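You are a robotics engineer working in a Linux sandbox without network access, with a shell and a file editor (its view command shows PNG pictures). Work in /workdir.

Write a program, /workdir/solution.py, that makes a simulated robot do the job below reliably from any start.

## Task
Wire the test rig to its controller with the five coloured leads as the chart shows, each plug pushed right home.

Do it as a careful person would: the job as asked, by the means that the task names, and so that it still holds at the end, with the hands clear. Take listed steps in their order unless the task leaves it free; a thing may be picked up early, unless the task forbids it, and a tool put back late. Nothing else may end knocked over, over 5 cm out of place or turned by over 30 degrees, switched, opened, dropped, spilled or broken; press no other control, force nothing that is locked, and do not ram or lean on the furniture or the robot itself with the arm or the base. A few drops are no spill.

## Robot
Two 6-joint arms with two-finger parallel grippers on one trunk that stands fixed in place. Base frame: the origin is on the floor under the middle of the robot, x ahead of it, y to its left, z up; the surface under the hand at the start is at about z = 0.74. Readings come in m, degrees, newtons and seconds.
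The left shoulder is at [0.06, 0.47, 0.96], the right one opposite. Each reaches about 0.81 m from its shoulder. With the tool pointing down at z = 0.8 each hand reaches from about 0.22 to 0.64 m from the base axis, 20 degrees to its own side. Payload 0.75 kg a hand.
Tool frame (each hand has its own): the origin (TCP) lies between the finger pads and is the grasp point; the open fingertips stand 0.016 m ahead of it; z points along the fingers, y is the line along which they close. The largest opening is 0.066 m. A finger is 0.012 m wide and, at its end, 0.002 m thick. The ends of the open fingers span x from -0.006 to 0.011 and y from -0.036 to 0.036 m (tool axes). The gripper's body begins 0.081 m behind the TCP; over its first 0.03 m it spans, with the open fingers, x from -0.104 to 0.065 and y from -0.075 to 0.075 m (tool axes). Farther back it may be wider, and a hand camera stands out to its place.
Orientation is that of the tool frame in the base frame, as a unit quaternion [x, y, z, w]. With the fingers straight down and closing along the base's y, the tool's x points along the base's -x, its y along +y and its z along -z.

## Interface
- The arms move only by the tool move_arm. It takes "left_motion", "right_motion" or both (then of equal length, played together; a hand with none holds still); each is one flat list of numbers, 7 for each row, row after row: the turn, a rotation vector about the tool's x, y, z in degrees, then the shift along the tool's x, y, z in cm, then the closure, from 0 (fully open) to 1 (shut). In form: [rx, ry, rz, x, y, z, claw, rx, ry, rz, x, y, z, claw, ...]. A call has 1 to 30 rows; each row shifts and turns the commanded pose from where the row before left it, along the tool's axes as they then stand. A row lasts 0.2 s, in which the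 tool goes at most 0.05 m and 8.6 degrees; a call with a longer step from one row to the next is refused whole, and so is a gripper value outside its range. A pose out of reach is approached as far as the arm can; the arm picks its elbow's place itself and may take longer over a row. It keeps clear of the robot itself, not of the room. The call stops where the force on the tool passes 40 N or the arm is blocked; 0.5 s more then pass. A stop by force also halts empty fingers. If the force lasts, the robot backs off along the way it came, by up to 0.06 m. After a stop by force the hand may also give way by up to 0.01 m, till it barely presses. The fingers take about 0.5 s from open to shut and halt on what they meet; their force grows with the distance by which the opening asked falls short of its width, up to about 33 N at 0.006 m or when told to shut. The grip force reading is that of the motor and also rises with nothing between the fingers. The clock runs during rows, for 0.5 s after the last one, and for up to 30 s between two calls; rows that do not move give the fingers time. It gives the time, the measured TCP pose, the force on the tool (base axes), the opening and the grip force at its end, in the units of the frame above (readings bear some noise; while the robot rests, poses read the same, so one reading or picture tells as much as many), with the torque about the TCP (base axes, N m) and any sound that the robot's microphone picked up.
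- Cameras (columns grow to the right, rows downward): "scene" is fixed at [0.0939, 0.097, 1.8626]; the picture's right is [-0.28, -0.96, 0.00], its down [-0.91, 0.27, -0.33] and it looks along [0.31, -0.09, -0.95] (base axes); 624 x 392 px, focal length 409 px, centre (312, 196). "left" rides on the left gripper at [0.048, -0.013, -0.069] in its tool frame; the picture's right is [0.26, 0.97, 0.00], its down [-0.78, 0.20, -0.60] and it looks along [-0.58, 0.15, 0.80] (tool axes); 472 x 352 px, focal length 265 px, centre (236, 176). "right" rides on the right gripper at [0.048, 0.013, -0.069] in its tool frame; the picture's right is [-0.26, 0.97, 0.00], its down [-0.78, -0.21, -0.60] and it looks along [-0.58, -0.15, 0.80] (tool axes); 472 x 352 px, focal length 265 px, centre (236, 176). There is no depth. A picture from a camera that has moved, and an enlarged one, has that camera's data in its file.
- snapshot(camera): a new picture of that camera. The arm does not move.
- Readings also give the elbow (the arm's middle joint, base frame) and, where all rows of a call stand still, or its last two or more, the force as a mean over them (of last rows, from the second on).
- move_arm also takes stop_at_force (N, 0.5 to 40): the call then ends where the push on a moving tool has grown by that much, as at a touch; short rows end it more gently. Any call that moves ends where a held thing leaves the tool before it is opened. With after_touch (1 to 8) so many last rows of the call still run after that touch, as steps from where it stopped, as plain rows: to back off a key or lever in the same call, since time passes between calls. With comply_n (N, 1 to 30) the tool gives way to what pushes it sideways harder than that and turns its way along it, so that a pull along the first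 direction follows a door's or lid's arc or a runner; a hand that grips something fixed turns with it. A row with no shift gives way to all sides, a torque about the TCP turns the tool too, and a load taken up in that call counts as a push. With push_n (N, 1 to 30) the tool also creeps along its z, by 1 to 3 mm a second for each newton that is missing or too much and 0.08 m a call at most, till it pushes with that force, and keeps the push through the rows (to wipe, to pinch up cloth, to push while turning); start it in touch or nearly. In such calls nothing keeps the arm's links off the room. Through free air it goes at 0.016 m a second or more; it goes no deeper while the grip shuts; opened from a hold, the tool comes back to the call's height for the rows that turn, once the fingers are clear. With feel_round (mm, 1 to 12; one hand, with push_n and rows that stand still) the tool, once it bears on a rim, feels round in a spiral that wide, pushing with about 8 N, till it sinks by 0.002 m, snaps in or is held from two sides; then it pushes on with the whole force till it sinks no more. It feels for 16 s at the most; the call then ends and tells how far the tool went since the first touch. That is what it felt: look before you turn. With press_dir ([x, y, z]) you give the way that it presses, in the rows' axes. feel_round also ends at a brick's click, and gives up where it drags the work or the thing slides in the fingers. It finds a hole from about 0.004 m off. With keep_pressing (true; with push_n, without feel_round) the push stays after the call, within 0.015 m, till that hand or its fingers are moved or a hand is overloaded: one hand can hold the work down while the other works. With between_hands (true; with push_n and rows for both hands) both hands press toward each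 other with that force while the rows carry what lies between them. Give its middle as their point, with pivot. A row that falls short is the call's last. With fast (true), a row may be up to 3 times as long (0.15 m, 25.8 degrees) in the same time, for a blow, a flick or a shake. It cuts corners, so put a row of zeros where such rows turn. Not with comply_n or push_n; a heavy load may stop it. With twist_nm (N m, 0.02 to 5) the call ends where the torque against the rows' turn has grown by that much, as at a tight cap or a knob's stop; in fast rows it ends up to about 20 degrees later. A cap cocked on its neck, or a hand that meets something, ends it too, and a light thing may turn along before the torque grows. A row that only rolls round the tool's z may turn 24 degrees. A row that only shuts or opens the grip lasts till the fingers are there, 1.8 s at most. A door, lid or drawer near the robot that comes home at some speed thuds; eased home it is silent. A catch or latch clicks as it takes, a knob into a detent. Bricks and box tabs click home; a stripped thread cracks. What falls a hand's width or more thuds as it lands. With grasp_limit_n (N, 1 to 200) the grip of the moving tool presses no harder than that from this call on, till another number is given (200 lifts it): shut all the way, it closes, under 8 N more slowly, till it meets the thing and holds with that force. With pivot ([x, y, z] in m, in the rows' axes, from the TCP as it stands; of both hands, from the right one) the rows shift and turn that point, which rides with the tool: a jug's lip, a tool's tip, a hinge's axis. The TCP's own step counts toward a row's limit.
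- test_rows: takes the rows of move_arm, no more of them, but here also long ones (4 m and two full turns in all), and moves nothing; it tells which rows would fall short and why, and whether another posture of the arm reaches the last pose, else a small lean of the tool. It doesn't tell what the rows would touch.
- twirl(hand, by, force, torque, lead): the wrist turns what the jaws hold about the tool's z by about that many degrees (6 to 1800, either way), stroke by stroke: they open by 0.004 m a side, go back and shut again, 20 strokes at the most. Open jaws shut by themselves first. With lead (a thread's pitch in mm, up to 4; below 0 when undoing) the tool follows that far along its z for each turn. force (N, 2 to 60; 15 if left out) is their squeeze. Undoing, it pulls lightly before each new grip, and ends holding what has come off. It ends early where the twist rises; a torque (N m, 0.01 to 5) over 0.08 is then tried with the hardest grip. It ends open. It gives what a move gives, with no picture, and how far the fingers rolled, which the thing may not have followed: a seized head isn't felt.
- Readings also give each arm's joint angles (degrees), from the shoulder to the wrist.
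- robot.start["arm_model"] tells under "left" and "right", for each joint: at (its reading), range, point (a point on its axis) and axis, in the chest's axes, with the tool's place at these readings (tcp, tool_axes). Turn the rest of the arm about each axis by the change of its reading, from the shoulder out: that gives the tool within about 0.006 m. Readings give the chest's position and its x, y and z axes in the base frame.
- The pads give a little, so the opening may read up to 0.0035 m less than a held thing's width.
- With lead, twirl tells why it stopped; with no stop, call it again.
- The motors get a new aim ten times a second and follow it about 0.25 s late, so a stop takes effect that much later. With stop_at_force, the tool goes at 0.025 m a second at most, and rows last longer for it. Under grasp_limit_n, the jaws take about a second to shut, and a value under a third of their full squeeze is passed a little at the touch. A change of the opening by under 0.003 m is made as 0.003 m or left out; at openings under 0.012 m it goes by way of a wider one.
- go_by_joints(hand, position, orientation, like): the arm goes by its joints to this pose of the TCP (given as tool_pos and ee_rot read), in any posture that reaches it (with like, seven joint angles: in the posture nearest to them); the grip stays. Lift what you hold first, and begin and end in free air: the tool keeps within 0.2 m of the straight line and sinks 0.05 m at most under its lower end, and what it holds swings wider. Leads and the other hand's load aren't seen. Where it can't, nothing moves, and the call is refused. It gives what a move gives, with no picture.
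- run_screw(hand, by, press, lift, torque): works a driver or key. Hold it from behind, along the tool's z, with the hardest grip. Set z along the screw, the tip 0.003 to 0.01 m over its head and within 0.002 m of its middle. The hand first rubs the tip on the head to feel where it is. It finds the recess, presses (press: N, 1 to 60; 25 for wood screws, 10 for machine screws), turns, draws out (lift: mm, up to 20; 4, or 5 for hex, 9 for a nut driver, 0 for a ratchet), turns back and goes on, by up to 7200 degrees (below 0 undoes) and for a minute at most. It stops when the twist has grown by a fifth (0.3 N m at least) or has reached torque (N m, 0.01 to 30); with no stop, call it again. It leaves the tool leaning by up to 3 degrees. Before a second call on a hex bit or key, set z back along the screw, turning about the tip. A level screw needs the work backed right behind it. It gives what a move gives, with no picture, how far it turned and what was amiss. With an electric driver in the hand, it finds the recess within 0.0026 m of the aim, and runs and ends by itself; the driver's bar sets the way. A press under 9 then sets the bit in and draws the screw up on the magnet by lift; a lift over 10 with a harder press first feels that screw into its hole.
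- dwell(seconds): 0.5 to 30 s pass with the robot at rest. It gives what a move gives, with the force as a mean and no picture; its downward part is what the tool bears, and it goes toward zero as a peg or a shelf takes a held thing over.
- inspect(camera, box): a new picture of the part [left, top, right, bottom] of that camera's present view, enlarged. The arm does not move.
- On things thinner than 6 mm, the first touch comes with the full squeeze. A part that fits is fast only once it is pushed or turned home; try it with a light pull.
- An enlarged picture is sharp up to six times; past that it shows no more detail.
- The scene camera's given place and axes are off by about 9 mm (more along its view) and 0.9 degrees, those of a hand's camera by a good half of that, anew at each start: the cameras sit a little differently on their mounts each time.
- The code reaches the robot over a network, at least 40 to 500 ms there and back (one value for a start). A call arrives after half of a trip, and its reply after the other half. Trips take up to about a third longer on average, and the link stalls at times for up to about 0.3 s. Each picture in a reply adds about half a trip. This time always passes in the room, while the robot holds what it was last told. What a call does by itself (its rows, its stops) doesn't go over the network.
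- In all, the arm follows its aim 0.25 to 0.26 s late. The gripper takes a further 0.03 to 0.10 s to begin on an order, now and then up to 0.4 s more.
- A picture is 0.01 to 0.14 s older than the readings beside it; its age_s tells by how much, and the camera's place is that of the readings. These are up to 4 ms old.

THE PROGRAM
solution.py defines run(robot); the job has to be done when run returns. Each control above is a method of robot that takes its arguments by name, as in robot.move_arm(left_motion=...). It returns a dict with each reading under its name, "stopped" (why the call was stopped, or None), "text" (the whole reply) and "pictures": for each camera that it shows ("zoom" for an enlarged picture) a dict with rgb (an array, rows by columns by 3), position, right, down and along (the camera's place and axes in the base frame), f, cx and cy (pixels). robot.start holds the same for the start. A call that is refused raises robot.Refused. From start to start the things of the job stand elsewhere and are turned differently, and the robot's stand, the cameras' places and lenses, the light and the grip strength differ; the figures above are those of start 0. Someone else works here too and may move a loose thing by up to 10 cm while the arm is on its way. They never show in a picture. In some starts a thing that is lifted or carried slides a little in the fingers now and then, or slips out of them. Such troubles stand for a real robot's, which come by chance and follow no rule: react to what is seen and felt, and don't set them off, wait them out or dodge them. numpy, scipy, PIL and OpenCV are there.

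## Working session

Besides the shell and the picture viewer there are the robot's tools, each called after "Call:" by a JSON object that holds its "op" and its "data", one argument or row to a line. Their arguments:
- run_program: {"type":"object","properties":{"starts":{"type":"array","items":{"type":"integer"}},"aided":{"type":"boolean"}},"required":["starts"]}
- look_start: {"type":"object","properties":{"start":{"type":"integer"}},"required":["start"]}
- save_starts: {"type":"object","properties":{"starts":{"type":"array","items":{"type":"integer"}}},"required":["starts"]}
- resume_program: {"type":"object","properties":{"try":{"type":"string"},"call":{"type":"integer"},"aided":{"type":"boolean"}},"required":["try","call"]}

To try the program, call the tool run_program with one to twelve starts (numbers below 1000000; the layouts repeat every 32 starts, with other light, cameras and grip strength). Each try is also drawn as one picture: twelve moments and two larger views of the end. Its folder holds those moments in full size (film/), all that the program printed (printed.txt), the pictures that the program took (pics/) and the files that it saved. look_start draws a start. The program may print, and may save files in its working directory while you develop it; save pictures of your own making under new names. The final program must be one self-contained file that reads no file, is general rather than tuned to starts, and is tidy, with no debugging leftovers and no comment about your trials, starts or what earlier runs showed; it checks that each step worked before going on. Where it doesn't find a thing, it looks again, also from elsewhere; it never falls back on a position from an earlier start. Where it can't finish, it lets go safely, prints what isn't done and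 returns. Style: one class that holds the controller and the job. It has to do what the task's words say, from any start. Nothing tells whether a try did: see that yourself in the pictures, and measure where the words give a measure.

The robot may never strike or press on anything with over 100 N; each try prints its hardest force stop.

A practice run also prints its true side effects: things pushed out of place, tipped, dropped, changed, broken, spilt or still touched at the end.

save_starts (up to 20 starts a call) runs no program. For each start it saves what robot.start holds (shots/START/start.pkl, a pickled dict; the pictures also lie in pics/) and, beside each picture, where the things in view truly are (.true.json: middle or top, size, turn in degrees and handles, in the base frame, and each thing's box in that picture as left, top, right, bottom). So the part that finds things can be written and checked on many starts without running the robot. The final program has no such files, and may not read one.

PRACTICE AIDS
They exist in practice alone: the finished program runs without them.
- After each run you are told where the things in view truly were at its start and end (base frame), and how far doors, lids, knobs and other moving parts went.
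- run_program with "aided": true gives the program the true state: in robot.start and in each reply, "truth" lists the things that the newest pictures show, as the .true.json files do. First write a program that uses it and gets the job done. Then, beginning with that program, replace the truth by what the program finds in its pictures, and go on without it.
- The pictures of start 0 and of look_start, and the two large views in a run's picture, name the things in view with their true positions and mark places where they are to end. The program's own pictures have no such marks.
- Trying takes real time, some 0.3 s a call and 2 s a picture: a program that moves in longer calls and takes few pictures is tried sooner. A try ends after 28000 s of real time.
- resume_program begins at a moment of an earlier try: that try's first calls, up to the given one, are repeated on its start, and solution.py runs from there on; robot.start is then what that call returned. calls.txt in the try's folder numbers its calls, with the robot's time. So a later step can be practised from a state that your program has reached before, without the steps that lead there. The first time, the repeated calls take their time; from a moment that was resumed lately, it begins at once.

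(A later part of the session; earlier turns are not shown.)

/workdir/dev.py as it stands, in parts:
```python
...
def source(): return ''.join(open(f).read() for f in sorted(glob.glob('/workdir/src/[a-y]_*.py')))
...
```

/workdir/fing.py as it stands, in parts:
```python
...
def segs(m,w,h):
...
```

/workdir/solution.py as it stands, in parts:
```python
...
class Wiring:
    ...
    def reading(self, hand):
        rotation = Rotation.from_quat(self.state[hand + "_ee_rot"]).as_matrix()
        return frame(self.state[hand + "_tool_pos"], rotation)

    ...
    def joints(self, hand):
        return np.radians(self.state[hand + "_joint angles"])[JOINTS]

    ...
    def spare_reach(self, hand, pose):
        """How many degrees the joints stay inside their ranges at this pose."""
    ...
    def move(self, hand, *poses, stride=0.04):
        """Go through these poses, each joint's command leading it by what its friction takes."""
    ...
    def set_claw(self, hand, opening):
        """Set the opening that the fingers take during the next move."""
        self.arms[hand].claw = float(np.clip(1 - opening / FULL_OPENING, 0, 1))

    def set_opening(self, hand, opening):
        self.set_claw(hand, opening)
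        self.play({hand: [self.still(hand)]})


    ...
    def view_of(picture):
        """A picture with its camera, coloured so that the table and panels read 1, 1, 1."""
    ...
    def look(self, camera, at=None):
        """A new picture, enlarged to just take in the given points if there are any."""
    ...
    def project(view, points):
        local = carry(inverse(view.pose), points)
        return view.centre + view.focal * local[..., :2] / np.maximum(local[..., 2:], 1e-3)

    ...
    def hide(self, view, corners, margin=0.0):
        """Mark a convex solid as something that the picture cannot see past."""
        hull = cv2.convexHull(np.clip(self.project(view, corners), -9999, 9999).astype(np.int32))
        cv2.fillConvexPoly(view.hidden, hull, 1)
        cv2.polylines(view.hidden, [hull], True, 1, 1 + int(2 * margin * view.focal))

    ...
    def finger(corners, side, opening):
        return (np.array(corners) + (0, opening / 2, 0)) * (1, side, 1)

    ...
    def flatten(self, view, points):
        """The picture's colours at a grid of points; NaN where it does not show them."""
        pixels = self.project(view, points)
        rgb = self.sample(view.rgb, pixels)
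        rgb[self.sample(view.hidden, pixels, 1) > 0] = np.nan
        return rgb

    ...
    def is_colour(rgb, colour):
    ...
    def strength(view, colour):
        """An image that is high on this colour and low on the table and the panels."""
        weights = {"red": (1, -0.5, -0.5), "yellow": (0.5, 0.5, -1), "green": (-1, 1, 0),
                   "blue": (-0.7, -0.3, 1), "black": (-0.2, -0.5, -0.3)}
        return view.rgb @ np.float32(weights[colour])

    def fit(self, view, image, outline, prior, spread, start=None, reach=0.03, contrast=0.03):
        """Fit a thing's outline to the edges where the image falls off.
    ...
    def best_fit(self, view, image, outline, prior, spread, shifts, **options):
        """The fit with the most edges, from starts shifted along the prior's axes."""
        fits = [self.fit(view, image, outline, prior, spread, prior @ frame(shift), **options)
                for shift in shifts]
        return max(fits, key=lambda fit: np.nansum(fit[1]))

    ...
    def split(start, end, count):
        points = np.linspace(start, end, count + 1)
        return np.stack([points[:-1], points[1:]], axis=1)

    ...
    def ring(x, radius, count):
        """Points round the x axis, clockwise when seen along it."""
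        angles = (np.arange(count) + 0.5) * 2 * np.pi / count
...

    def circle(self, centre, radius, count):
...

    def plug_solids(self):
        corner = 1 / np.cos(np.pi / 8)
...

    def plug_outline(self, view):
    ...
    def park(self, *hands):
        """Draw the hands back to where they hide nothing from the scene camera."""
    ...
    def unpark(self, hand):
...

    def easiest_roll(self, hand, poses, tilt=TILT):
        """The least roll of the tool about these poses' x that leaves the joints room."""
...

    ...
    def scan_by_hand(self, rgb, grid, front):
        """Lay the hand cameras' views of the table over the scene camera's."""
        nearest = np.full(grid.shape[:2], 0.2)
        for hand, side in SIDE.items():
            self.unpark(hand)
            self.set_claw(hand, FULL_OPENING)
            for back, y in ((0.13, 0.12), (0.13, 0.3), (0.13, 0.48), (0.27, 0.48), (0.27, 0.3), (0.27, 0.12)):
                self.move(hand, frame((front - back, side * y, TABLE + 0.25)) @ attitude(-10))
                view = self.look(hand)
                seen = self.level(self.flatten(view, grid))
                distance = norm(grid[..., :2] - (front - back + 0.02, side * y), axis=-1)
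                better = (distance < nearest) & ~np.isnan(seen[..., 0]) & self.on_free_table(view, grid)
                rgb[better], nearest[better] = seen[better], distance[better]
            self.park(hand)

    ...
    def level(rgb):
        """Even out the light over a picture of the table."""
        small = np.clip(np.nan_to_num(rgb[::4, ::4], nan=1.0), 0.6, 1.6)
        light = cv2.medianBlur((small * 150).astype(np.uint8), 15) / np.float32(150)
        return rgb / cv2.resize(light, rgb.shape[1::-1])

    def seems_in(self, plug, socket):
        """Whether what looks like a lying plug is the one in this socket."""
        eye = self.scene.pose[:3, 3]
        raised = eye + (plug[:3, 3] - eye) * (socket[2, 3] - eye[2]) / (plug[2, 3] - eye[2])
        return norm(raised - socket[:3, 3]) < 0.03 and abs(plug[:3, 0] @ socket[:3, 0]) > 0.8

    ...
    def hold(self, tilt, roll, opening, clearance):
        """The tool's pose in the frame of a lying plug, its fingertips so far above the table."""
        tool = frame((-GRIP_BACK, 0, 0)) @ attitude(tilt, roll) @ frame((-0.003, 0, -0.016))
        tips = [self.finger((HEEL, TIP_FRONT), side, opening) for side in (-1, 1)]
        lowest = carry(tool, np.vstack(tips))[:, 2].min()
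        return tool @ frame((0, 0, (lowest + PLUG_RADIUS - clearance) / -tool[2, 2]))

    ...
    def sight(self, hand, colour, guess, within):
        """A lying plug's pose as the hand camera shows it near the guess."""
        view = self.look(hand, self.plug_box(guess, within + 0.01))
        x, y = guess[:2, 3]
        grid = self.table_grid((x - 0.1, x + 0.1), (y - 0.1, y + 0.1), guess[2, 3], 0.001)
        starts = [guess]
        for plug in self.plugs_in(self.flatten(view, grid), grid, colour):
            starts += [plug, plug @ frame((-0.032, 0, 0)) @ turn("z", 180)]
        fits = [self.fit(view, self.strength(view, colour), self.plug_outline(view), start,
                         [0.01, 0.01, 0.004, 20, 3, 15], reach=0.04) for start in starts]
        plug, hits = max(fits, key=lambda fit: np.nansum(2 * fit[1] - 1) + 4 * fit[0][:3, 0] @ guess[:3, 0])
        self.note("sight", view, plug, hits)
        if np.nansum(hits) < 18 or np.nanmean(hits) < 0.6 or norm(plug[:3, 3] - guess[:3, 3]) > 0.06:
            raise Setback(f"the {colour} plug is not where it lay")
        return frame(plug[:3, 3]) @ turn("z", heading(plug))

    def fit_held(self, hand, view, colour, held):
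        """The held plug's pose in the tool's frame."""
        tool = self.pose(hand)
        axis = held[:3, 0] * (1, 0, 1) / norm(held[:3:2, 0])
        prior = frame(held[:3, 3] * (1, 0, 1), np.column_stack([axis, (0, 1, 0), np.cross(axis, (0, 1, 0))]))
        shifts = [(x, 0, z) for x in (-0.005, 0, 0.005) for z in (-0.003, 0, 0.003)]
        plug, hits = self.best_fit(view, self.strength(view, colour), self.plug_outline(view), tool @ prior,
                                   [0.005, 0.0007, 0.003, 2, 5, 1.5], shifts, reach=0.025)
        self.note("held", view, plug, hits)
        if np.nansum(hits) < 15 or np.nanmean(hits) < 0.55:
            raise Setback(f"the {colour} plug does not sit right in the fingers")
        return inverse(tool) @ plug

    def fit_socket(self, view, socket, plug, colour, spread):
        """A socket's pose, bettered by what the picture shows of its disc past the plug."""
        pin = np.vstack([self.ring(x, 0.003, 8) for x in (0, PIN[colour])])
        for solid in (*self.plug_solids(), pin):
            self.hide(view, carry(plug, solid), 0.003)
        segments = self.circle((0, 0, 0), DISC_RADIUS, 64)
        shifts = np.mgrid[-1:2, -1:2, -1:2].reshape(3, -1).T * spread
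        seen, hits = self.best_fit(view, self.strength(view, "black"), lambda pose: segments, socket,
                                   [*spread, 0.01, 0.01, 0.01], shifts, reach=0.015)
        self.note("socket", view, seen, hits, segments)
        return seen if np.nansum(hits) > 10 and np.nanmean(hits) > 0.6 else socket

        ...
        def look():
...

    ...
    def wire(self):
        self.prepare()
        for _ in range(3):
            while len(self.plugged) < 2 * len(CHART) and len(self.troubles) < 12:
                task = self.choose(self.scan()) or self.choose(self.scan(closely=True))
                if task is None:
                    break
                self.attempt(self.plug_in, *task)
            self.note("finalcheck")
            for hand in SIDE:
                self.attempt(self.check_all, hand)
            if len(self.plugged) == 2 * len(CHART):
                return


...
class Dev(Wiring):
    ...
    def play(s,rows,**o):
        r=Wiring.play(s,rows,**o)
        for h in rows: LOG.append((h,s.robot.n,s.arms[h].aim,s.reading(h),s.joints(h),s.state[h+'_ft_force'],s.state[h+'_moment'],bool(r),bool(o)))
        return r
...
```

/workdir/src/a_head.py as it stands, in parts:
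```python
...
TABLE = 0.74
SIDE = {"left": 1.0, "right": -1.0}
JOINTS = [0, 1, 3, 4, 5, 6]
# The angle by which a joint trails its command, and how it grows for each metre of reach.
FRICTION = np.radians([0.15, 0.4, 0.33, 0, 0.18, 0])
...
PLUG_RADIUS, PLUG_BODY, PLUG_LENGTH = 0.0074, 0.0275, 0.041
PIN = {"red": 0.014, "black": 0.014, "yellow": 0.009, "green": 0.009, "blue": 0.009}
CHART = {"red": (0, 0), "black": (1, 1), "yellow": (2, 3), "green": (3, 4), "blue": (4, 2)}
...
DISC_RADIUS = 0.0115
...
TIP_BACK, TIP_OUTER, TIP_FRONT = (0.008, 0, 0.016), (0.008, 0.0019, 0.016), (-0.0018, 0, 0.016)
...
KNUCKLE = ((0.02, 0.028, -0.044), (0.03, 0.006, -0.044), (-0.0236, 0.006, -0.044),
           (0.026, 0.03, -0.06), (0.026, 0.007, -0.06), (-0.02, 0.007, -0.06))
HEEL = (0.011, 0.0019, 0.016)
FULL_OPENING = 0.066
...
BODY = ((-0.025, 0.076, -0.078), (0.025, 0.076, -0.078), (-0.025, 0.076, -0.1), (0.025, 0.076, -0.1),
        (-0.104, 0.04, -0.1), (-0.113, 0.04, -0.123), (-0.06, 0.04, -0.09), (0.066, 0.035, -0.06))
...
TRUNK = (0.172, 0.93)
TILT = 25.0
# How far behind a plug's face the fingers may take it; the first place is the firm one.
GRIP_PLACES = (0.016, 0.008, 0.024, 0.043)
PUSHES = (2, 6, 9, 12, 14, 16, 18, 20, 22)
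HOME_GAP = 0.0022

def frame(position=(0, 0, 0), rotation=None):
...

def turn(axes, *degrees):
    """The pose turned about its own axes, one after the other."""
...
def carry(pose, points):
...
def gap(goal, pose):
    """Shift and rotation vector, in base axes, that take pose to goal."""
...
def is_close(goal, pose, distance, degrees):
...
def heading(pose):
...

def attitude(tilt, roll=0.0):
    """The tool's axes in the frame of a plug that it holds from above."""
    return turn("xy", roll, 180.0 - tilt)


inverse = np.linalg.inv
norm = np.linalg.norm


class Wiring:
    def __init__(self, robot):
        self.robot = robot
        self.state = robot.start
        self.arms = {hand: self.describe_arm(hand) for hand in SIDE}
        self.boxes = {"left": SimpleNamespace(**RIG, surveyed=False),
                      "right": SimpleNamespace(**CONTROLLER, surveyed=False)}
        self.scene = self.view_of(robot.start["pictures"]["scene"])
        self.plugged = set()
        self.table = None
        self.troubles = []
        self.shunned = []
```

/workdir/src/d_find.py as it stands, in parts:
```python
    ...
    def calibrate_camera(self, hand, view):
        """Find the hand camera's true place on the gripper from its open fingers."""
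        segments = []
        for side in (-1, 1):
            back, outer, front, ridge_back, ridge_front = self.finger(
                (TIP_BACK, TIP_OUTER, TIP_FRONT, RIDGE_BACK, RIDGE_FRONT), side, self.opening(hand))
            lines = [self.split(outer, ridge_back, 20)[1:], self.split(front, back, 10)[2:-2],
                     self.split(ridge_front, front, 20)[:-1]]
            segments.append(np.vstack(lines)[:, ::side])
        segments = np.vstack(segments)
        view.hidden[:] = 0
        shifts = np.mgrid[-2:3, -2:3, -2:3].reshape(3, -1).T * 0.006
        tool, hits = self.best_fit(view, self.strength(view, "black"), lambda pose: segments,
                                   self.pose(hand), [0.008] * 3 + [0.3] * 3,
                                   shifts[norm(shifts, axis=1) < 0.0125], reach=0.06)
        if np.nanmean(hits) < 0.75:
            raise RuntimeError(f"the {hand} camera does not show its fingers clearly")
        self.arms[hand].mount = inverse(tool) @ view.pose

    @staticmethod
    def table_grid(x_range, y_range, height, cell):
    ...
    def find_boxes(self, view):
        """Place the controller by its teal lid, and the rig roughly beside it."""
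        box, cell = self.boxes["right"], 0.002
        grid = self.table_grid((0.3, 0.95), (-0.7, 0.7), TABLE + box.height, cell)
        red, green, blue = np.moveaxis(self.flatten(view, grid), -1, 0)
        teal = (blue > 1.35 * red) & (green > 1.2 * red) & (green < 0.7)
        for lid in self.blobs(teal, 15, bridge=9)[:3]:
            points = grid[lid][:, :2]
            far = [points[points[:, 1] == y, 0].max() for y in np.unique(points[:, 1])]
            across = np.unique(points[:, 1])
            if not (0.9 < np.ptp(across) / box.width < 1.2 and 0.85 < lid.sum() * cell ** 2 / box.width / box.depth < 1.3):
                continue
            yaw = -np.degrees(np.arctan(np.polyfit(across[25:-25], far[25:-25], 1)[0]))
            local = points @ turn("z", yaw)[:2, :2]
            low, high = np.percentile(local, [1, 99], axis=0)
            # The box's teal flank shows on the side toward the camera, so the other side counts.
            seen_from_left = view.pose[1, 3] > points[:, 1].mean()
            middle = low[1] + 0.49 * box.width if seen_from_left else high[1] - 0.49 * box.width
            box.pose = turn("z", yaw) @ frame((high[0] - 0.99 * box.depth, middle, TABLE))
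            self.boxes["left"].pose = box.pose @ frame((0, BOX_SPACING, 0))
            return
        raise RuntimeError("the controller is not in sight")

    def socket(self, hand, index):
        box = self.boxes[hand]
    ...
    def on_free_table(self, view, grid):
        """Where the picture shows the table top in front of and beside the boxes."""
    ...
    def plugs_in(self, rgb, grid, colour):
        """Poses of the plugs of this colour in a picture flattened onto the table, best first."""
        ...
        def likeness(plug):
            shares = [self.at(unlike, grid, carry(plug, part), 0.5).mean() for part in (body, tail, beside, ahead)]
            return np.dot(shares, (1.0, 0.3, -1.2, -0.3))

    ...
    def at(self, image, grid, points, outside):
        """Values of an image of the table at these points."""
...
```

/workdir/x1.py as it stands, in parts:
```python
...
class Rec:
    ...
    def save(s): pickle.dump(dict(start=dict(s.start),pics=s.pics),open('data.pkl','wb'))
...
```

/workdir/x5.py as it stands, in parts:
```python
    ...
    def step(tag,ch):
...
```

View /workdir/v/m.png

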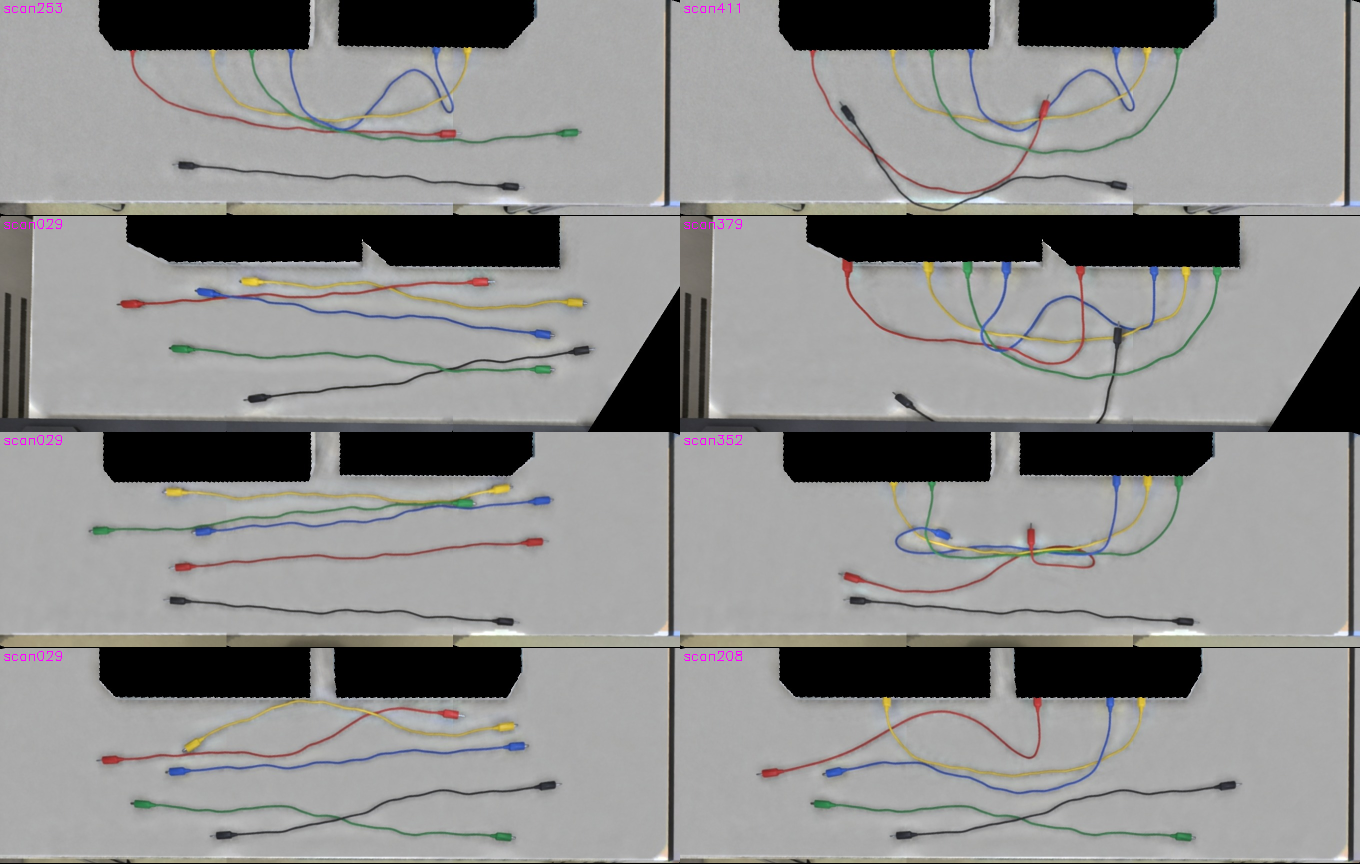

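```bash
cd /workdir; python3 - <<'E'
import re
a=open('src/a_head.py').read()
a=a.replace('''# How far behind a plug's face the fingers may take it; the first place is the firm one.
GRIP_PLACES = (0.016, 0.008, 0.024, 0.043)
PUSHES = (2, 6, 9, 12, 14, 16, 18, 20, 22)
''','''# How far behind a plug's face the fingers may take it, with the openings that they then read.
ON_BODY, ON_SLEEVE = (0.0135, 0.0165), (0.002, 0.009)
FIRM_PLACE = 0.016
GRIP_PLACES = {FIRM_PLACE: ON_BODY, 0.008: ON_BODY, 0.024: ON_BODY, 0.043: ON_SLEEVE}
PUSHES = (2, 6, 9, 12, 14, 16, 18, 20, 22)
''')
a=a.replace('''        self.plugged = set()
''','''        # How far each plug that is in its socket stands out, by hand and colour.
        self.plugged = {}
''')
a=a.replace('''SIDE = {"left": 1.0, "right": -1.0}
''','''SIDE = {"left": 1.0, "right": -1.0}
OTHER = {"left": "right", "right": "left"}
''')
a=a.replace('''def attitude(tilt, roll=0.0):
    """The tool's axes in the frame of a plug that it holds from above."""
    return turn("xy", roll, 180.0 - tilt)
''','''def attitude(tilt, roll=0.0):
    """The tool's axes in the frame of a plug that it holds from above."""
    return turn("xy", roll, 180.0 - tilt)


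def hovering(tool):
    """The pose from which the hand camera looks at what the tool is to grip."""
    return tool @ frame((0.025, 0, -0.085))
''')
open('src/a_head.py','w').write(a)
d=open('src/d_find.py').read()
d=d.replace('''        """Find the hand camera's true place on the gripper from its open fingers."""''','''        """Find the hand camera's true place on the gripper from its open fingers; returns whether it did."""''')
d=d.replace('''        if np.nanmean(hits) < 0.75:
            raise RuntimeError(f"the {hand} camera does not show its fingers clearly")
        self.arms[hand].mount = inverse(tool) @ view.pose
''','''        if np.nanmean(hits) < 0.75:
            return False
        self.arms[hand].mount = inverse(tool) @ view.pose
        return True
''')
d=d.replace('''"""Place the controller by its teal lid, and the rig roughly beside it."""''','''"""Place the controller by its teal lid, and the rig roughly beside it; returns whether it did."""''')
d=d.replace('''            return
        raise RuntimeError("the controller is not in sight")
''','''            return True
        return False
''')
d=d.replace("(1.0, 0.3, -1.2, -0.3))","(1.0, 0.3, -1.2, -0.5))")
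open('src/d_find.py','w').write(d)
E
cat > src/f_job.py <<'E'

    def scan(self, closely=False):
        """Picture the table from above; returns the poses of its loose plugs by colour, likeliest first."""
        front = min(box.pose[0, 3] for box in self.boxes.values())
        span = [self.boxes[hand].pose[1, 3] + 0.42 * SIDE[hand] for hand in ("right", "left")]
        grid = self.table_grid((front - 0.33, front + 0.1), span, TABLE + PLUG_RADIUS, 0.001)
        rgb = np.full(grid.shape, np.nan, np.float32)
        for part in np.array_split(np.arange(grid.shape[1]), 3):
            view = self.look("scene", grid[:, part].reshape(-1, 3)[::23])
            rgb[:, part] = self.level(self.flatten(view, grid[:, part]))
        rgb[~self.on_free_table(self.scene, grid)] = np.nan
        if closely:
            self.scan_by_hand(rgb, grid, front)
        self.note("scan", rgb)
        masks = {colour: self.is_colour(rgb, colour) for colour in PIN}
        self.table, loose = SimpleNamespace(grid=grid, distances={}), {}
        for colour in PIN:
            others = np.any([masks[other] for other in PIN if other != colour], axis=0).astype(np.uint8)
            others = cv2.morphologyEx(others, cv2.MORPH_OPEN, np.ones((2, 2), np.uint8))
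            self.table.distances[colour] = cv2.distanceTransform(1 - others, cv2.DIST_L2, 3) / np.float32(1000)
            sockets = [self.target(hand, colour) for hand in SIDE if (hand, colour) in self.plugged]
            plugs = [plug for plug in self.plugs_in(rgb, grid, colour)
                     if not any(self.seems_in(plug, socket) for socket in sockets)]
            loose[colour] = sorted(plugs, key=lambda plug: sum(is_close(plug, spot, 0.03, 181) for spot in self.shunned))
        return loose

    def scan_by_hand(self, rgb, grid, front):
        """Lay the hand cameras' views of the table over the scene camera's."""
        nearest = np.full(grid.shape[:2], 0.2)
        for hand, side in SIDE.items():
            self.unpark(hand)
            self.set_claw(hand, FULL_OPENING)
            for back, y in ((0.13, 0.12), (0.13, 0.3), (0.13, 0.48), (0.27, 0.48), (0.27, 0.3), (0.27, 0.12)):
                self.move(hand, frame((front - back, side * y, TABLE + 0.25)) @ attitude(-10))
                view = self.look(hand)
                seen = self.level(self.flatten(view, grid))
                distance = norm(grid[..., :2] - (front - back + 0.02, side * y), axis=-1)
                better = (distance < nearest) & ~np.isnan(seen[..., 0]) & self.on_free_table(view, grid)
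                rgb[better], nearest[better] = seen[better], distance[better]
            self.park(hand)

    @staticmethod
    def level(rgb):
        """Even out the light over a picture of the table."""
        small = np.clip(np.nan_to_num(rgb[::4, ::4], nan=1.0), 0.6, 1.6)
        light = cv2.medianBlur((small * 150).astype(np.uint8), 15) / np.float32(150)
        return rgb / cv2.resize(light, rgb.shape[1::-1])

    def seems_in(self, plug, socket):
        """Whether what looks like a lying plug is the one in this socket."""
        eye = self.scene.pose[:3, 3]
        raised = eye + (plug[:3, 3] - eye) * (socket[2, 3] - eye[2]) / (plug[2, 3] - eye[2])
        seen = carry(inverse(socket), raised + plug[:3, 0] * -PLUG_BODY / 2)
        return -0.05 < seen[0] < 0.02 and abs(seen[1]) < 0.03 and abs(plug[:3, 0] @ socket[:3, 0]) > 0.8

    def target(self, hand, colour):
        return self.socket(hand, CHART[colour][hand == "right"])

    # -------------------------------------------------------------- planning

    def room(self, tool, opening):
        """How far the gripper at this pose stays from the trunk, the boxes and the plugs in them."""
        lines = [self.split((x, -half, z), (x, half, z), 12).reshape(-1, 3) for x, half, z in BODY]
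        for side in (-1, 1):
            front, heel, *knuckle = self.finger((TIP_FRONT, HEEL, *KNUCKLE), side, opening)
            lines += [np.linspace(tip, corner, 6) for tip, corner in
                      ((front, knuckle[2]), (heel, knuckle[0]), (heel, knuckle[3]), (front, knuckle[3]))]
        blocks = [(np.eye(4), (-1, -1, 0), (TRUNK[0], 1, TRUNK[1]))]
        for box in self.boxes.values():
            half, (setback, top) = box.width / 2, box.machinery
            blocks += [(box.pose, (0, -half, -1), (box.depth, half, box.height)),
                       (box.pose, (setback, -half, -1), (box.depth, half, top))]
        blocks += [(self.target(*end), (-0.05, -0.008, -0.008), (0, 0.008, 0.008)) for end in self.plugged]
        points, least = carry(tool, np.vstack(lines)), np.inf
        for pose, low, high in blocks:
            local = carry(inverse(pose), points)
            outside = np.maximum(low - local, local - high)
            least = min(least, (norm(np.maximum(outside, 0), axis=1) + np.minimum(outside.max(axis=1), 0)).min())
        return least

    def strain(self, hand, tool, opening):
        """The cost of gripping at this pose with too little room or too near the joints' ends."""
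        poses = (tool, hovering(tool))
        room = min(self.room(pose, opening) for pose in poses)
        spare = min(self.spare_reach(hand, pose) for pose in poses)
        return 15000 * max(0.005 - room, 0) + 10 * max(4 - spare, 0)

    def hold(self, place=FIRM_PLACE, yaw=0, tilt=TILT, roll=0, opening=0.024, clearance=0.0005):
        """The tool's pose in the frame of a lying plug, its fingertips so far above the table."""
        tool = frame((-place, 0, 0)) @ turn("z", yaw) @ attitude(tilt, roll) @ frame((-0.003, 0, -0.016))
        tips = [self.finger((HEEL, TIP_FRONT), side, opening) for side in (-1, 1)]
        lowest = carry(tool, np.vstack(tips))[:, 2].min()
        return tool @ frame((0, 0, (lowest + PLUG_RADIUS - clearance) / -tool[2, 2]))

    def plan_grip(self, hand, plug, spaces):
        """The best grip on a lying plug, given the space beside each place on it.

        Where another lead lies close, the fingertips stay above it.
        """
        grips = []
        rolls = (0, 8, -8, 16, -16, 24, -24, 32, -32, 40, -40)
        for (place, (_, width)), yaw, tilt, roll in product(GRIP_PLACES.items(), (0, 180), (TILT, 10), rolls):
            lack = width / 2 + 0.0043 - spaces[place]
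            firm = place == FIRM_PLACE and lack <= 0 and yaw == 0 and tilt == TILT and abs(roll) <= 16
            cost = (abs(roll) + 0.3 * yaw + 1000 * abs(place - FIRM_PLACE) + (0 if firm else 20 + 0.3 * tilt)
                    + (15 + 4000 * lack if lack > 0 else 0))
            opening = width + (0.0075 if abs(roll) <= 8 else 0.0045)
            clearance = 0.0 if abs(roll) >= 16 else 0.004 if lack > 0 else 0.0005
            grips.append(SimpleNamespace(place=place, opening=opening, firm=firm, cost=cost,
                                         way=(place, yaw, tilt, roll, opening, clearance)))
        best = None
        for grip in sorted(grips, key=lambda grip: grip.cost):
            if best is None or grip.cost < best.cost:
                grip.tool = self.hold(*grip.way)
                grip.cost += self.strain(hand, plug @ grip.tool, grip.opening)
                best = grip if best is None or grip.cost < best.cost else best
        return best

    def elbow_room(self, colour, plug, place=FIRM_PLACE):
        """How far the other leads lie from this place on a plug."""
        axis = [(x - place, 0, 0) for x in (-0.006, -0.002, 0.002, 0.006, 0.01)]
        return self.at(self.table.distances[colour], self.table.grid, carry(plug, axis), 0).min()

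    def share_out(self, colour, plugs):
        """Which hand takes which of a lead's loose plugs."""
        hands = [hand for hand in SIDE if (hand, colour) not in self.plugged]
        plugs = sorted(plugs[:len(hands)], key=lambda plug: -plug[1, 3])
        if len(plugs) < len(hands):
            hands = ["left" if plug[1, 0] + 5 * plug[1, 3] > 0 else "right" for plug in plugs]
        return dict(zip(hands, plugs))

    def hindrance(self, colour, plug):
        """How much a lead, once it is plugged in, would be in the way of taking up this plug."""
        left, right = (carry(inverse(self.target(hand, colour)), plug[:3, 3]) for hand in SIDE)
        beneath = any(x > -0.12 and abs(y) < 0.09 for x, y, _ in (left, right))
        in_loop = left[1] < 0.05 and right[1] > -0.05 and left[0] > -0.23
        return 0.3 * beneath + 0.08 * in_loop

    def choose(self, loose, whole):
        """The lead to wire next and its plugs by hand; with whole, one whose loose plugs are all in sight.

        A half-wired lead comes first, then one that lies clear and will cover no other.
        """
        leads = {colour: self.share_out(colour, plugs) for colour, plugs in loose.items()}
        options = []
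        for colour, plugs in leads.items():
            wired = sum((hand, colour) in self.plugged for hand in SIDE)
            if plugs and not (whole and wired + len(plugs) < 2):
                troubles = {hand: self.troubles.count((hand, colour)) for hand in plugs}
                cost = 0.3 * sum(troubles.values()) - 0.5 * wired
                cost += sum(0.2 * (self.boxes[hand].pose[0, 3] - plug[0, 3])
                            + 10 * max(0.016 - self.elbow_room(colour, plug), 0) for hand, plug in plugs.items())
                cost += sum(self.hindrance(colour, plug) for other in leads if other != colour
                            for plug in leads[other].values())
                # A plug that cannot be taken where it lies is drawn out by its lead's other end.
                easy = {hand: plug for hand, plug in plugs.items() if troubles[hand] < min(troubles.values()) + 3}
                options.append((cost, colour, easy))
        return min(options)[1:] if options else None

    def free_spot(self, hand):
        """A place for the held plug, near where it lay, at which it could be gripped firmly."""
        load, side, other = self.arms[hand].load, SIDE[hand], OTHER[hand]
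        front, (x, y) = self.boxes[hand].pose[0, 3], load.origin[:2, 3]
        anchor, reach = load.origin[:2, 3], np.inf
        if self.arms[other].load or (other, load.colour) in self.plugged:
            anchor = (self.pose(other) if self.arms[other].load else self.target(other, load.colour))[:2, 3]
            reach = max(0.5, norm((self.pose(hand) @ load.pose)[:2, 3] - anchor))
            y = anchor[1] + side * min(side * (y - anchor[1]), reach)
        y = side * max(side * y, 0.16)
        options = []
        for outward in {np.clip(round(side * heading(load.origin)), 50, 100), 60, 0}:
            turned = turn("z", side * outward)
            for new_x, inward in product(np.arange(max(0.275, front - 0.24), front - 0.08, 0.008), np.arange(-0.04, 0.1, 0.015)):
                spot = frame((new_x, y - side * inward, TABLE + PLUG_RADIUS)) @ turned
                cost = (np.hypot(new_x - x, inward) + 2 * max(0.2 * abs(new_x - x) - inward, 0)
                        + 10 * max(0.026 - self.elbow_room(load.colour, spot), 0)
                        + 20 * max(norm(spot[:2, 3] - anchor) - reach, 0)
                        + 0.03 * norm(gap(spot, load.origin)[3:]) + 0.1 * (outward == 0))
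                options.append((cost, len(options), spot))
        least, best, firm = np.inf, None, self.hold()
        for cost, _, spot in sorted(options)[:150]:
            if cost < least:
                cost += 0.01 * self.strain(hand, spot @ firm, 0.024) + 0.02 * self.strain(hand, spot @ inverse(load.pose), 0.026)
                least, best = (cost, spot) if cost < least else (least, best)
        return best

    def offer(self, hand, back, up=0.0):
        """The tool's pose that holds the plug in front of its seat, leaning clear of the panel."""
        load = self.arms[hand].load
        tilt = np.degrees(np.arctan2(load.pose[2, 0], -load.pose[0, 0]))
        pin = frame((PIN[load.colour], 0, 0))
        tip = load.socket @ frame((-back, 0, up)) @ pin @ turn("xy", load.roll, min(tilt - TILT + 1, 0))
        return tip @ inverse(load.pose @ pin)

    def way_out(self, hand, height, inward):
        """Poses that lift the tool off the table, draw it back from the panel and slacken its lead."""
        here = self.pose(hand)
        back = min(self.boxes[hand].pose[0, 3] - 0.11 - here[0, 3], 0)
        return [frame((share * back, -SIDE[hand] * inward * (1 + 2 * share) / 3, max(TABLE + z - here[2, 3], 0))) @ here
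                for share, z in ((0, 0.035), (1, height))]

    # ------------------------------------------------------------- measuring

    def plug_box(self, plug, margin):
        return carry(plug, [(x, y, 0) for x in (-PLUG_LENGTH - margin, margin) for y in (-margin, margin)])

    def sight(self, hand, colour, guess, within):
        """A lying plug's pose as the hand camera shows it near the guess."""
        view = self.look(hand, self.plug_box(guess, within + 0.01))
        x, y = guess[:2, 3]
        grid = self.table_grid((x - 0.1, x + 0.1), (y - 0.1, y + 0.1), guess[2, 3], 0.001)
        starts = [guess]
        for plug in self.plugs_in(self.flatten(view, grid), grid, colour):
            starts += [plug, plug @ frame((-0.032, 0, 0)) @ turn("z", 180)]
        fits = [self.fit(view, self.strength(view, colour), self.plug_outline(view), start,
                         [0.01, 0.01, 0.004, 20, 3, 15], reach=0.04) for start in starts]
        plug, hits = max(fits, key=lambda fit: np.nansum(2 * fit[1] - 1) + 4 * fit[0][:3, 0] @ guess[:3, 0])
        self.note("sight", view, plug, hits)
        if np.nansum(hits) < 18 or np.nanmean(hits) < 0.6 or norm(plug[:3, 3] - guess[:3, 3]) > 0.02 + 1.5 * within:
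            self.shunned.append(guess)
            raise RuntimeError("the plug is not where it was seen")
        return frame(plug[:3, 3]) @ turn("z", heading(plug))

    @staticmethod
    def unrolled(held):
        """A held plug's pose, rolled about its own axis till its y lies across the fingers."""
        axis = held[:3, 0]
        across = (0, 1, 0) - axis[1] * axis
        across /= norm(across)
        return frame(held[:3, 3], np.column_stack([axis, across, np.cross(axis, across)]))

    def holds(self, hand):
        return self.arms[hand].load is not None and ON_BODY[0] < self.opening(hand) < ON_BODY[1] + 0.001

    def fit_held(self, hand, view):
        """The held plug's pose in the tool's frame."""
        tool, load = self.pose(hand), self.arms[hand].load
        axis = load.pose[:3, 0] * (1, 0, 1) / norm(load.pose[:3:2, 0])
        prior = self.unrolled(frame(load.pose[:3, 3] * (1, 0, 1), axis[:, None]))
        shifts = [(x, 0, z) for x in (-0.005, 0, 0.005) for z in (-0.003, 0, 0.003)]
        plug, hits = self.best_fit(view, self.strength(view, load.colour), self.plug_outline(view), tool @ prior,
                                   [0.005, 0.0007, 0.003, 2, 5, 1.5], shifts, reach=0.025)
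        self.note("held", view, plug, hits)
        if np.nansum(hits) < 15 or np.nanmean(hits) < 0.55:
            raise RuntimeError("the plug does not sit right in the fingers")
        return self.unrolled(inverse(tool) @ plug)

    def fit_socket(self, view, socket, plug, colour, spread):
        """A socket's pose, bettered by what the picture shows of its disc past the plug."""
        pin = np.vstack([self.ring(x, 0.003, 8) for x in (0, PIN[colour])])
        for solid in (*self.plug_solids(), pin):
            self.hide(view, carry(plug, solid), 0.003)
        segments = self.circle((0, 0, 0), DISC_RADIUS, 64)
        shifts = np.mgrid[-1:2, -1:2, -1:2].reshape(3, -1).T * spread
        seen, hits = self.best_fit(view, self.strength(view, "black"), lambda pose: segments, socket,
                                   [*spread, 0.01, 0.01, 0.01], shifts, reach=0.015)
        self.note("socket", view, seen, hits, segments)
        return seen if np.nansum(hits) > 10 and np.nanmean(hits) > 0.6 else socket

    def stands_out(self, hand, colour):
        """Look down on a socket; returns how far its plug is from home, or None if it has none."""
        socket = self.target(hand, colour)
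        for back, up, tilt in ((0.035, 0.095, 8), (0.06, 0.075, 15)):
            stand = socket @ frame((-back, 0, up))
            roll = self.easiest_roll(hand, [stand], tilt)
            self.move(hand, stand @ frame((0, up * np.tan(np.radians(-roll)), 0)) @ attitude(tilt, roll))
            view = self.look(hand, self.plug_box(socket, 0.02))
            plug, hits = self.best_fit(view, self.strength(view, colour), self.plug_outline(view), socket,
                                       [0.005, 0.002, 0.0002, 20, 3, 3],
                                       [(x, 0, 0) for x in (0, -0.004, -0.008, -0.012)], reach=0.02)
            self.note("sight", view, plug, hits)
            top = self.flatten(view, carry(plug, self.split((-PLUG_BODY, 0, 0), (0, 0, 0), 12)[:, 0]))
            if np.nansum(hits) >= 12 and np.mean(self.is_colour(top, colour)) >= 0.4:
                return -(inverse(self.fit_socket(view, socket, plug, colour, (0.002, 0.002, 0.0001))) @ plug)[0, 3]
        return None

    # -------------------------------------------------------------- handling

    def hover(self, hand, pose):
        """Go to a pose over the table, by a high way where it is far."""
        here = self.pose(hand)
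        high = [frame((0, 0, max(TABLE + 0.18 - end[2, 3], 0))) @ end for end in (here, pose)]
        self.move(hand, *([] if is_close(pose, here, 0.08, 45) else high), pose)

    def line_up(self, hand, colour, plug, spaces):
        """Bring the open fingers round a lying plug; returns its pose and the grip."""
        grip = self.plan_grip(hand, plug, spaces)
        self.set_claw(hand, 0.05)
        for _ in range(3):
            over = hovering(plug @ grip.tool)
            self.hover(hand, over)
            plug = self.sight(hand, colour, plug, 0.04)
            grip = self.plan_grip(hand, plug, spaces)
            if is_close(hovering(plug @ grip.tool), over, 0.045, 25):
                break
        else:
            raise RuntimeError("the plug looks different from each side")
        self.note("plan", hand, grip.way, grip.firm, round(grip.cost, 1), self.room(plug @ grip.tool, grip.opening))
        self.set_claw(hand, grip.opening + 0.012)
        self.move(hand, plug @ grip.tool @ frame((0, 0, -0.035)), stride=0.02)
        plug = self.sight(hand, colour, plug, 0.006)
        self.set_claw(hand, grip.opening)
        self.settle(hand, plug @ grip.tool @ frame((0, 0, -0.016)), 0.0015, 3)
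        self.move(hand, plug @ grip.tool @ frame((0, 0, -0.006)), stride=0.012)
        self.settle(hand, plug @ grip.tool, 0.001, 3)
        return plug, grip

    def pick(self, hand, colour, plug):
        """Take hold of a lying plug; one that cannot be gripped firmly is first laid in a better place."""
        spaces = {place: self.elbow_room(colour, plug, place) for place in GRIP_PLACES}
        for _ in range(5):
            plug, grip = self.line_up(hand, colour, plug, spaces)
            self.set_opening(hand, 0.0)
            self.note("gripped", hand, self.opening(hand))
            least, most = GRIP_PLACES[grip.place]
            if not least < self.opening(hand) < most:
                spaces[grip.place] = min(spaces[grip.place], most / 2 + 0.004) - 0.004
                self.let_go(hand)
                continue
            socket = self.target(hand, colour)
            self.arms[hand].load = SimpleNamespace(
                colour=colour, pose=inverse(self.pose(hand)) @ plug, origin=plug, socket=socket,
                roll=self.easiest_roll(hand, [socket @ frame((-back, 0, 0.008)) for back in (0.005, 0.06)]))
            if grip.firm:
                return
            plug, spaces = self.lay(hand), dict.fromkeys(GRIP_PLACES, np.inf)
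        raise RuntimeError("the plug cannot be gripped firmly")

    def lay(self, hand):
        """Put the held plug down at a free spot and let go; returns the spot."""
        spot = self.free_spot(hand)
        self.note("spot", hand, spot, round(heading(spot)))
        goal = spot @ inverse(self.arms[hand].load.pose)
        self.move(hand, *self.way_out(hand, 0.045, 0.01), frame((0, 0, 0.035)) @ goal, frame((0, 0, 0.006)) @ goal,
                  stride=0.02)
        self.settle(hand, goal, 0.002, 2)
        self.let_go(hand)
        return spot

    def let_go(self, hand):
        self.arms[hand].load = None
        self.set_opening(hand, 0.026)
        self.move(hand, self.pose(hand) @ frame((0, 0, -0.05)), stride=0.02)

    def put_back(self, hand, colour):
        """Empty a hand whose plug did not get into its socket."""
        load = self.arms[hand].load
        if load and self.opening(hand) > 0.002 and self.pose(hand)[2, 3] > TABLE + 0.025:
            self.note("putback", hand, colour)
            self.lay(hand)
        elif self.arms[hand].claw == 1:
            self.let_go(hand)

    def bring(self, hands):
        """Carry the held plugs in step to the front of their sockets; returns whether they got there."""
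        for _ in range(3):
            ways = {}
            for hand in filter(self.holds, hands):
                load = self.arms[hand].load
                load.pose = self.unrolled(load.pose)
                ways[hand] = [*self.way_out(hand, 0.08, 0.025), self.offer(hand, 0.065, 0.035), self.offer(hand, 0.05)]
            if not ways or not self.drive(ways, 0.025):
                return True
        return False

    def insert(self, hand, colour):
        """Line the held plug up with its socket and push it in."""
        load, pin = self.arms[hand].load, PIN[colour]
        for miss in ((0, 0, 0), (0, 0, 0), (0, 0, 0.002), (0, 0, -0.002)):
            if not self.holds(hand):
                raise RuntimeError("the plug slipped from the fingers")
            self.settle(hand, self.offer(hand, 0.04), 0.003, 2)
            view = self.look(hand, np.vstack([self.plug_box(self.pose(hand) @ load.pose, 0.012),
                                              carry(load.socket, self.ring(0, 0.016, 8))]))
            load.pose = self.fit_held(hand, view)
            load.socket = frame(miss) @ self.fit_socket(view, self.target(hand, colour), self.pose(hand) @ load.pose,
                                                        colour, (0.0003, 0.002, 0.002))
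            home = self.offer(hand, 0.0)
            self.note("inhand", load.pose, round(np.degrees(np.arctan2(load.pose[2, 0], -load.pose[0, 0])), 1), load.roll, self.room(home, 0.015))
            if self.room(home, 0.015) < 0.001 or not is_close(load.pose, inverse(self.hold()), 0.012, 14):
                raise RuntimeError("the plug has slid too far in the fingers")
            for back in (0.014, 0.008, 0.003):
                self.move(hand, self.offer(hand, pin + back), stride=0.012)
            if self.press(hand, home, load.socket[:3, 0], pin) < 0.003 and self.holds(hand):
                return
            self.drive({hand: [self.offer(hand, pin + 0.01)]}, 0.005)
        raise RuntimeError("the plug does not go into its socket")

    def press(self, hand, home, way, pin):
        """Push the held plug on, ever harder, till it sinks no more; returns how far it is from home."""
        def remainder():
            return (home[:3, 3] - self.pose(hand)[:3, 3]) @ way

        for force in PUSHES:
            left = remainder()
            self.note("press", force, gap(self.pose(hand), home)[:3], self.state[hand + "_ft_force"])
            goal = min(left - np.clip(left, 0.001, 0.003), pin - 0.004)
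            if self.drive({hand: [frame(-goal * way) @ home]}, 0.004, force * way):
                return remainder()
            seated = force >= 16 and remainder() < 0.002 and left - remainder() < 0.0004
            missed = force >= 9 and remainder() > pin - 0.0015
            if seated or missed or remainder() < -0.003:
                break
        self.note("pressed", force, gap(self.pose(hand), home)[:3], self.state[hand + "_ft_force"])
        self.drive({hand: [self.pose(hand)]}, 0.01, 0.01 * way)
        return remainder()

    def reseat(self, hand, colour, out):
        """Grip a plug that stands out of its socket and push it on."""
        socket = self.target(hand, colour)
        home = socket @ turn("x", self.easiest_roll(hand, [socket])) @ self.hold()
        goal = frame(-out * socket[:3, 0]) @ home
        self.set_claw(hand, 0.028)
        self.move(hand, goal @ frame((0, 0, -0.06)), goal @ frame((0, 0, -0.015)), stride=0.02)
        self.settle(hand, goal, 0.0008, 4)
        self.set_opening(hand, 0.0)
        self.press(hand, home, socket[:3, 0], PIN[colour])
        self.let_go(hand)

    def withdraw(self, *hands):
        """Lift the empty hands clear of everything and park them."""
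        for hand in hands:
            self.arms[hand].load = None
            self.set_claw(hand, max(self.opening(hand), 0.026))
            for _ in range(3):
                if self.pose(hand)[2, 3] < TABLE + 0.16:
                    self.drive({hand: self.way_out(hand, 0.2, 0.0)[1:]})
        self.park(*hands)

    # --------------------------------------------------------------- the job

    def prepare(self):
        """Calibrate the cameras and the arms, and measure where the sockets are."""
        for hand, side in SIDE.items():
            view = self.view_of(self.robot.start["pictures"][hand])
            for y in (0.3, 0.15, 0.4, None):
                if self.calibrate_camera(hand, view):
                    break
                if y is None:
                    raise RuntimeError(f"the {hand} camera does not show its fingers clearly")
                self.move(hand, frame((0.33, side * y, TABLE + 0.2)) @ attitude(0))
                view = self.look(hand)
        self.park(*SIDE)
        seen = self.boxes["right"].pose if any(self.find_boxes(self.look("scene")) for _ in range(2)) else None
        if seen is None:
            self.unpark("right")
            self.move("right", frame((0.42, -0.18, TABLE + 0.42)) @ attitude(0))
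            if not self.find_boxes(self.look("right")):
                raise RuntimeError("the controller is not in sight")
        for hand in ("right", "left"):
            self.survey(hand)
        self.park(*SIDE)
        if seen is not None:
            self.scene.pose = self.boxes["right"].pose @ inverse(seen) @ self.scene.pose

    def check(self, hand, colour):
        """See that a plug is home, and press it on where it is not."""
        for tries_left in (2, 1, 0):
            self.plugged.pop((hand, colour), None)
            out = self.stands_out(hand, colour)
            self.note("seat", hand, colour, out and round(1000 * out, 1))
            if out is None:
                raise RuntimeError("the socket is empty")
            self.plugged[hand, colour] = out
            if out < HOME_GAP:
                return
            if tries_left:
                self.reseat(hand, colour, out)
        raise RuntimeError("the plug does not go right home")

    def plug_in(self, hand, colour):
        self.insert(hand, colour)
        self.let_go(hand)
        self.check(hand, colour)

    def attempt(self, step, hand, colour, *more):
        """Do a step on one end of a lead; returns whether it worked."""
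        try:
            step(hand, colour, *more)
        except (RuntimeError, self.robot.Refused) as why:
            print(f"{hand} hand, {colour} lead: {why}")
            self.troubles.append((hand, colour))
            return False
        return True

    def connect(self, colour, plugs):
        """Take up a lead by its loose ends and plug them in; the hands end empty and parked."""
        self.unpark(*plugs)
        if all(self.attempt(self.pick, hand, colour, plug) for hand, plug in plugs.items()):
            if self.bring(plugs):
                for hand in plugs:
                    self.attempt(self.plug_in, hand, colour)
            else:
                self.troubles += [(hand, colour) for hand in plugs]
        for hand in plugs:
            self.attempt(self.put_back, hand, colour)
        self.withdraw(*plugs)

    def check_all(self):
        self.note("finalcheck")
        self.unpark(*SIDE)
        for hand in SIDE:
            self.set_claw(hand, FULL_OPENING)
            for colour in sorted(PIN, key=lambda colour: CHART[colour][hand == "right"]):
                self.attempt(self.check, hand, colour)
            self.withdraw(hand)

    def undone(self):
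        return [(hand, colour) for colour, hand in product(PIN, SIDE)
                if self.plugged.get((hand, colour), np.inf) >= HOME_GAP]

    def wire(self):
        self.prepare()
        for patience in (10, 20, 30):
            while len(self.plugged) < 2 * len(CHART) and len(self.troubles) < patience:
                task = self.choose(self.scan(), whole=True) or self.choose(self.scan(closely=True), whole=False)
                if task is None:
                    break
                self.connect(*task)
            self.check_all()
            if not self.undone():
                return

    def run(self):
        try:
            self.wire()
        except (RuntimeError, self.robot.Refused) as why:
            print(f"Stopped: {why}")
            for hand in SIDE:
                self.set_opening(hand, max(self.opening(hand), 0.026))
        for hand, colour in self.undone():
            print(f"Not done: the {colour} plug is not home in the {self.boxes[hand].name}")


def run(robot):
    Wiring(robot).run()
E
cat > rec.py <<'E'
import pickle,time,traceback
from PIL import Image
np.set_printoptions(precision=4,suppress=True,linewidth=170)
class Rec:
    def __init__(s,r): s.r=r; s.start=r.start; s.Refused=r.Refused; s.st=r.start; s.pics=[]; s.n=0; s.truth=None; s.w=None
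    def __getattr__(s,n):
        def f(**k):
            r=getattr(s.r,n)(**k); s.n+=1
            if r.get('truth'): s.truth=r['truth']
            if 'left_tool_pos' in r: s.st=r
            if r.get('stopped'): print('  STOP',s.n,r['stopped'])
            return r
        return f
LOG=[]
def mm(v): return np.round(1000*np.asarray(v),1)
def dg(v): return np.round(np.degrees(v),1)
class Dev(Wiring):
    k=0
    def note(s,tag,*a):
        if tag in('sight','held','socket'):
            view,pose,hits=a[:3]; segs=a[3] if len(a)>3 else s.plug_outline(view)(pose)
            im=np.clip(view.rgb*170,0,255); im[view.hidden>0]=im[view.hidden>0]*.8+(25,0,25); im=im.astype('u1')
            for i,q in enumerate(s.project(view,carry(pose,segs.mean(1)))):
                c=(0,255,255) if len(hits)!=len(segs) or hits[i]==1 else (255,0,255) if hits[i]==0 else (120,120,120)
                if np.abs(q).max()<3000: cv2.circle(im,(int(q[0]),int(q[1])),1,c,-1)
            s.k+=1; Image.fromarray(im).save(f'o{s.robot.n:03d}_{s.k:03d}_{tag}.jpg',quality=90)
            print(f' [{s.robot.n}]',tag,mm(pose[:3,3]),'ypr',Rotation.from_matrix(pose[:3,:3]).as_euler('ZYX',degrees=True).round(1),'hits',int(np.nansum(hits)),int(np.sum(hits==0)))
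        elif tag=='scan': Image.fromarray(np.clip(np.nan_to_num(a[0][::-1,::-1])*170,0,255).astype('u1')).save(f'scan{s.robot.n:03d}.jpg',quality=92)
        else: print(f' [{s.robot.n}]',tag,*[round(float(x),4) if isinstance(x,float) else x if not isinstance(x,np.ndarray) else mm(x[:3,3]) if x.shape==(4,4) else mm(x) for x in a])
    def connect(s,colour,plugs):
        print(f'== [{s.robot.n}] t={s.state["time_s"]}',colour,*[(h,*mm(p[:2,3]).tolist(),round(heading(p)),'space',float(mm(s.elbow_room(colour,p)))) for h,p in plugs.items()]); Wiring.connect(s,colour,plugs)
        if s.robot.truth: print('   truth',[(t['centre'],t['tilt']) for t in s.robot.truth if t['name']==colour+' plug'])
    def scan(s,closely=False):
        s.dump(f'w{s.robot.n:03d}.pkl'); r=Wiring.scan(s,closely); print(f' [{s.robot.n}] loose',closely,{c:[(*np.round(1000*p[:2,3]).astype(int).tolist(),round(heading(p))) for p in v] for c,v in r.items() if v}); return r
    def insert(s,hand,colour):
        print(f' [{s.robot.n}] insert',hand,colour); s.dump(f'i{s.robot.n:03d}.pkl'); Wiring.insert(s,hand,colour)
    def survey(s,h):
        Wiring.survey(s,h); print('survey',h,s.robot.n,dg(s.arms[h].offsets),mm(s.boxes[h].pose[:3,3]),round(heading(s.boxes[h].pose),2))
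    def play(s,rows):
        r=Wiring.play(s,rows)
        for h in rows: LOG.append((h,s.robot.n,s.arms[h].aim,s.reading(h),s.joints(h),s.state[h+'_ft_force'],s.state[h+'_moment'],bool(r),False))
        return r
    def drive(s,ways,*a,**k):
        r=Wiring.drive(s,ways,*a,**k)
        if r and 'reach' in r: print('  STOP',s.robot.n,r)
        for h,p in ways.items():
            m=gap(p[-1],s.pose(h))
            if not r and not is_close(p[-1],s.pose(h),.02,5): print(f' [{s.robot.n}] FAR',h,mm(p[-1][:3,3]),mm(m[:3]),dg(m[3:]),dg(s.joints(h)))
        return r
    def settle(s,hand,goal,*a,**k):
        n=s.robot.n; m0=gap(goal,s.pose(hand)); Wiring.settle(s,hand,goal,*a,**k); m=gap(goal,s.pose(hand))
        print(f' [{s.robot.n}] settle',mm(m0[:3]),dg(m0[3:]),'->',mm(m[:3]),dg(m[3:]),s.robot.n-n,'calls F',s.state[hand+'_ft_force'])
    def dump(s,name='w.pkl'):
        pickle.dump({k:v for k,v in vars(s).items() if k not in('robot','table','state')},open(name,'wb'))
def revive(robot,name):
    r=Rec(robot); w=Dev.__new__(Dev); vars(w).update(pickle.load(open(name,'rb'))); w.robot=r; w.state=robot.start
    return r,w
def logged(w,job):
    import sys,io
    t0=time.time(); out=sys.stdout; sys.stdout=open('log.txt','w')
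    try: job()
    except Exception: traceback.print_exc(file=sys.stdout); traceback.print_exc(file=out)
    finally:
        sys.stdout.close(); sys.stdout=out; pickle.dump(LOG,open('moves.pkl','wb'))
        L=open('log.txt').read().split('\n'); print('\n'.join(l[:110] for l in L if ' lead: ' in l or l.startswith(('Stopped','Not done')))); print('gaps',[round(1000*float(v),1) for v in w.plugged.values()],'real',round(time.time()-t0))
def run(robot):
    w=Dev(Rec(robot)); logged(w,w.run)
E
cat > mk.py <<'E'
import sys,dev,re
src=dev.source()
if len(sys.argv)==1: src=re.sub(r'(?m)^ *self\.note\(.*\n','',src)
for f in sys.argv[1:]: src+='\n'+open(f).read()
open('/workdir/solution.py','w').write(src); compile(src,'s','exec')
E
python3 mk.py rec.py; python3 -c "
import pickle,numpy as np
s=pickle.load(open('shots/0/start.pkl','rb')); print(s['arm_model']['left']['range'])
print(pickle.load(open('lay.pkl','rb')))" | cut -c1-900
```

```text
[[-175.0, 175.0], [-104.0, 70.0], [0.0, 0.0], [2.0, 178.0], [-175.0, 175.0], [-105.0, 126.0], [-175.0, 175.0]]
{0: (np.float64(0.5460000000000003), np.float64(0.006000000000000283)), 1: (np.float64(0.5420000000000003), np.float64(0.008000000000000285)), 2: (np.float64(0.4960000000000002), np.float64(-0.0919999999999998)), 3: (np.float64(0.5440000000000003), np.float64(0.008000000000000285)), 4: (np.float64(0.4960000000000002), np.float64(0.004000000000000559)), 5: (np.float64(0.5440000000000003), np.float64(0.008000000000000285)), 6: (np.float64(0.5440000000000003), np.float64(0.008000000000000285)), 7: (np.float64(0.5440000000000003), np.float64(0.054000000000000326)), 8: (np.float64(0.5440000000000003), np.float64(0.008000000000000285)), 9: (np.float64(0.5440000000000003), np.float64(0.004000000000000559)), 10: (np.float64(0.5460000000000003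), np.float64(0.008000000000000285)), 11: (np.float64(0.3860000000000001), np.float64(0.08800000000000036)), 12: (np.float64(0.4960000000000002), np.float64
```

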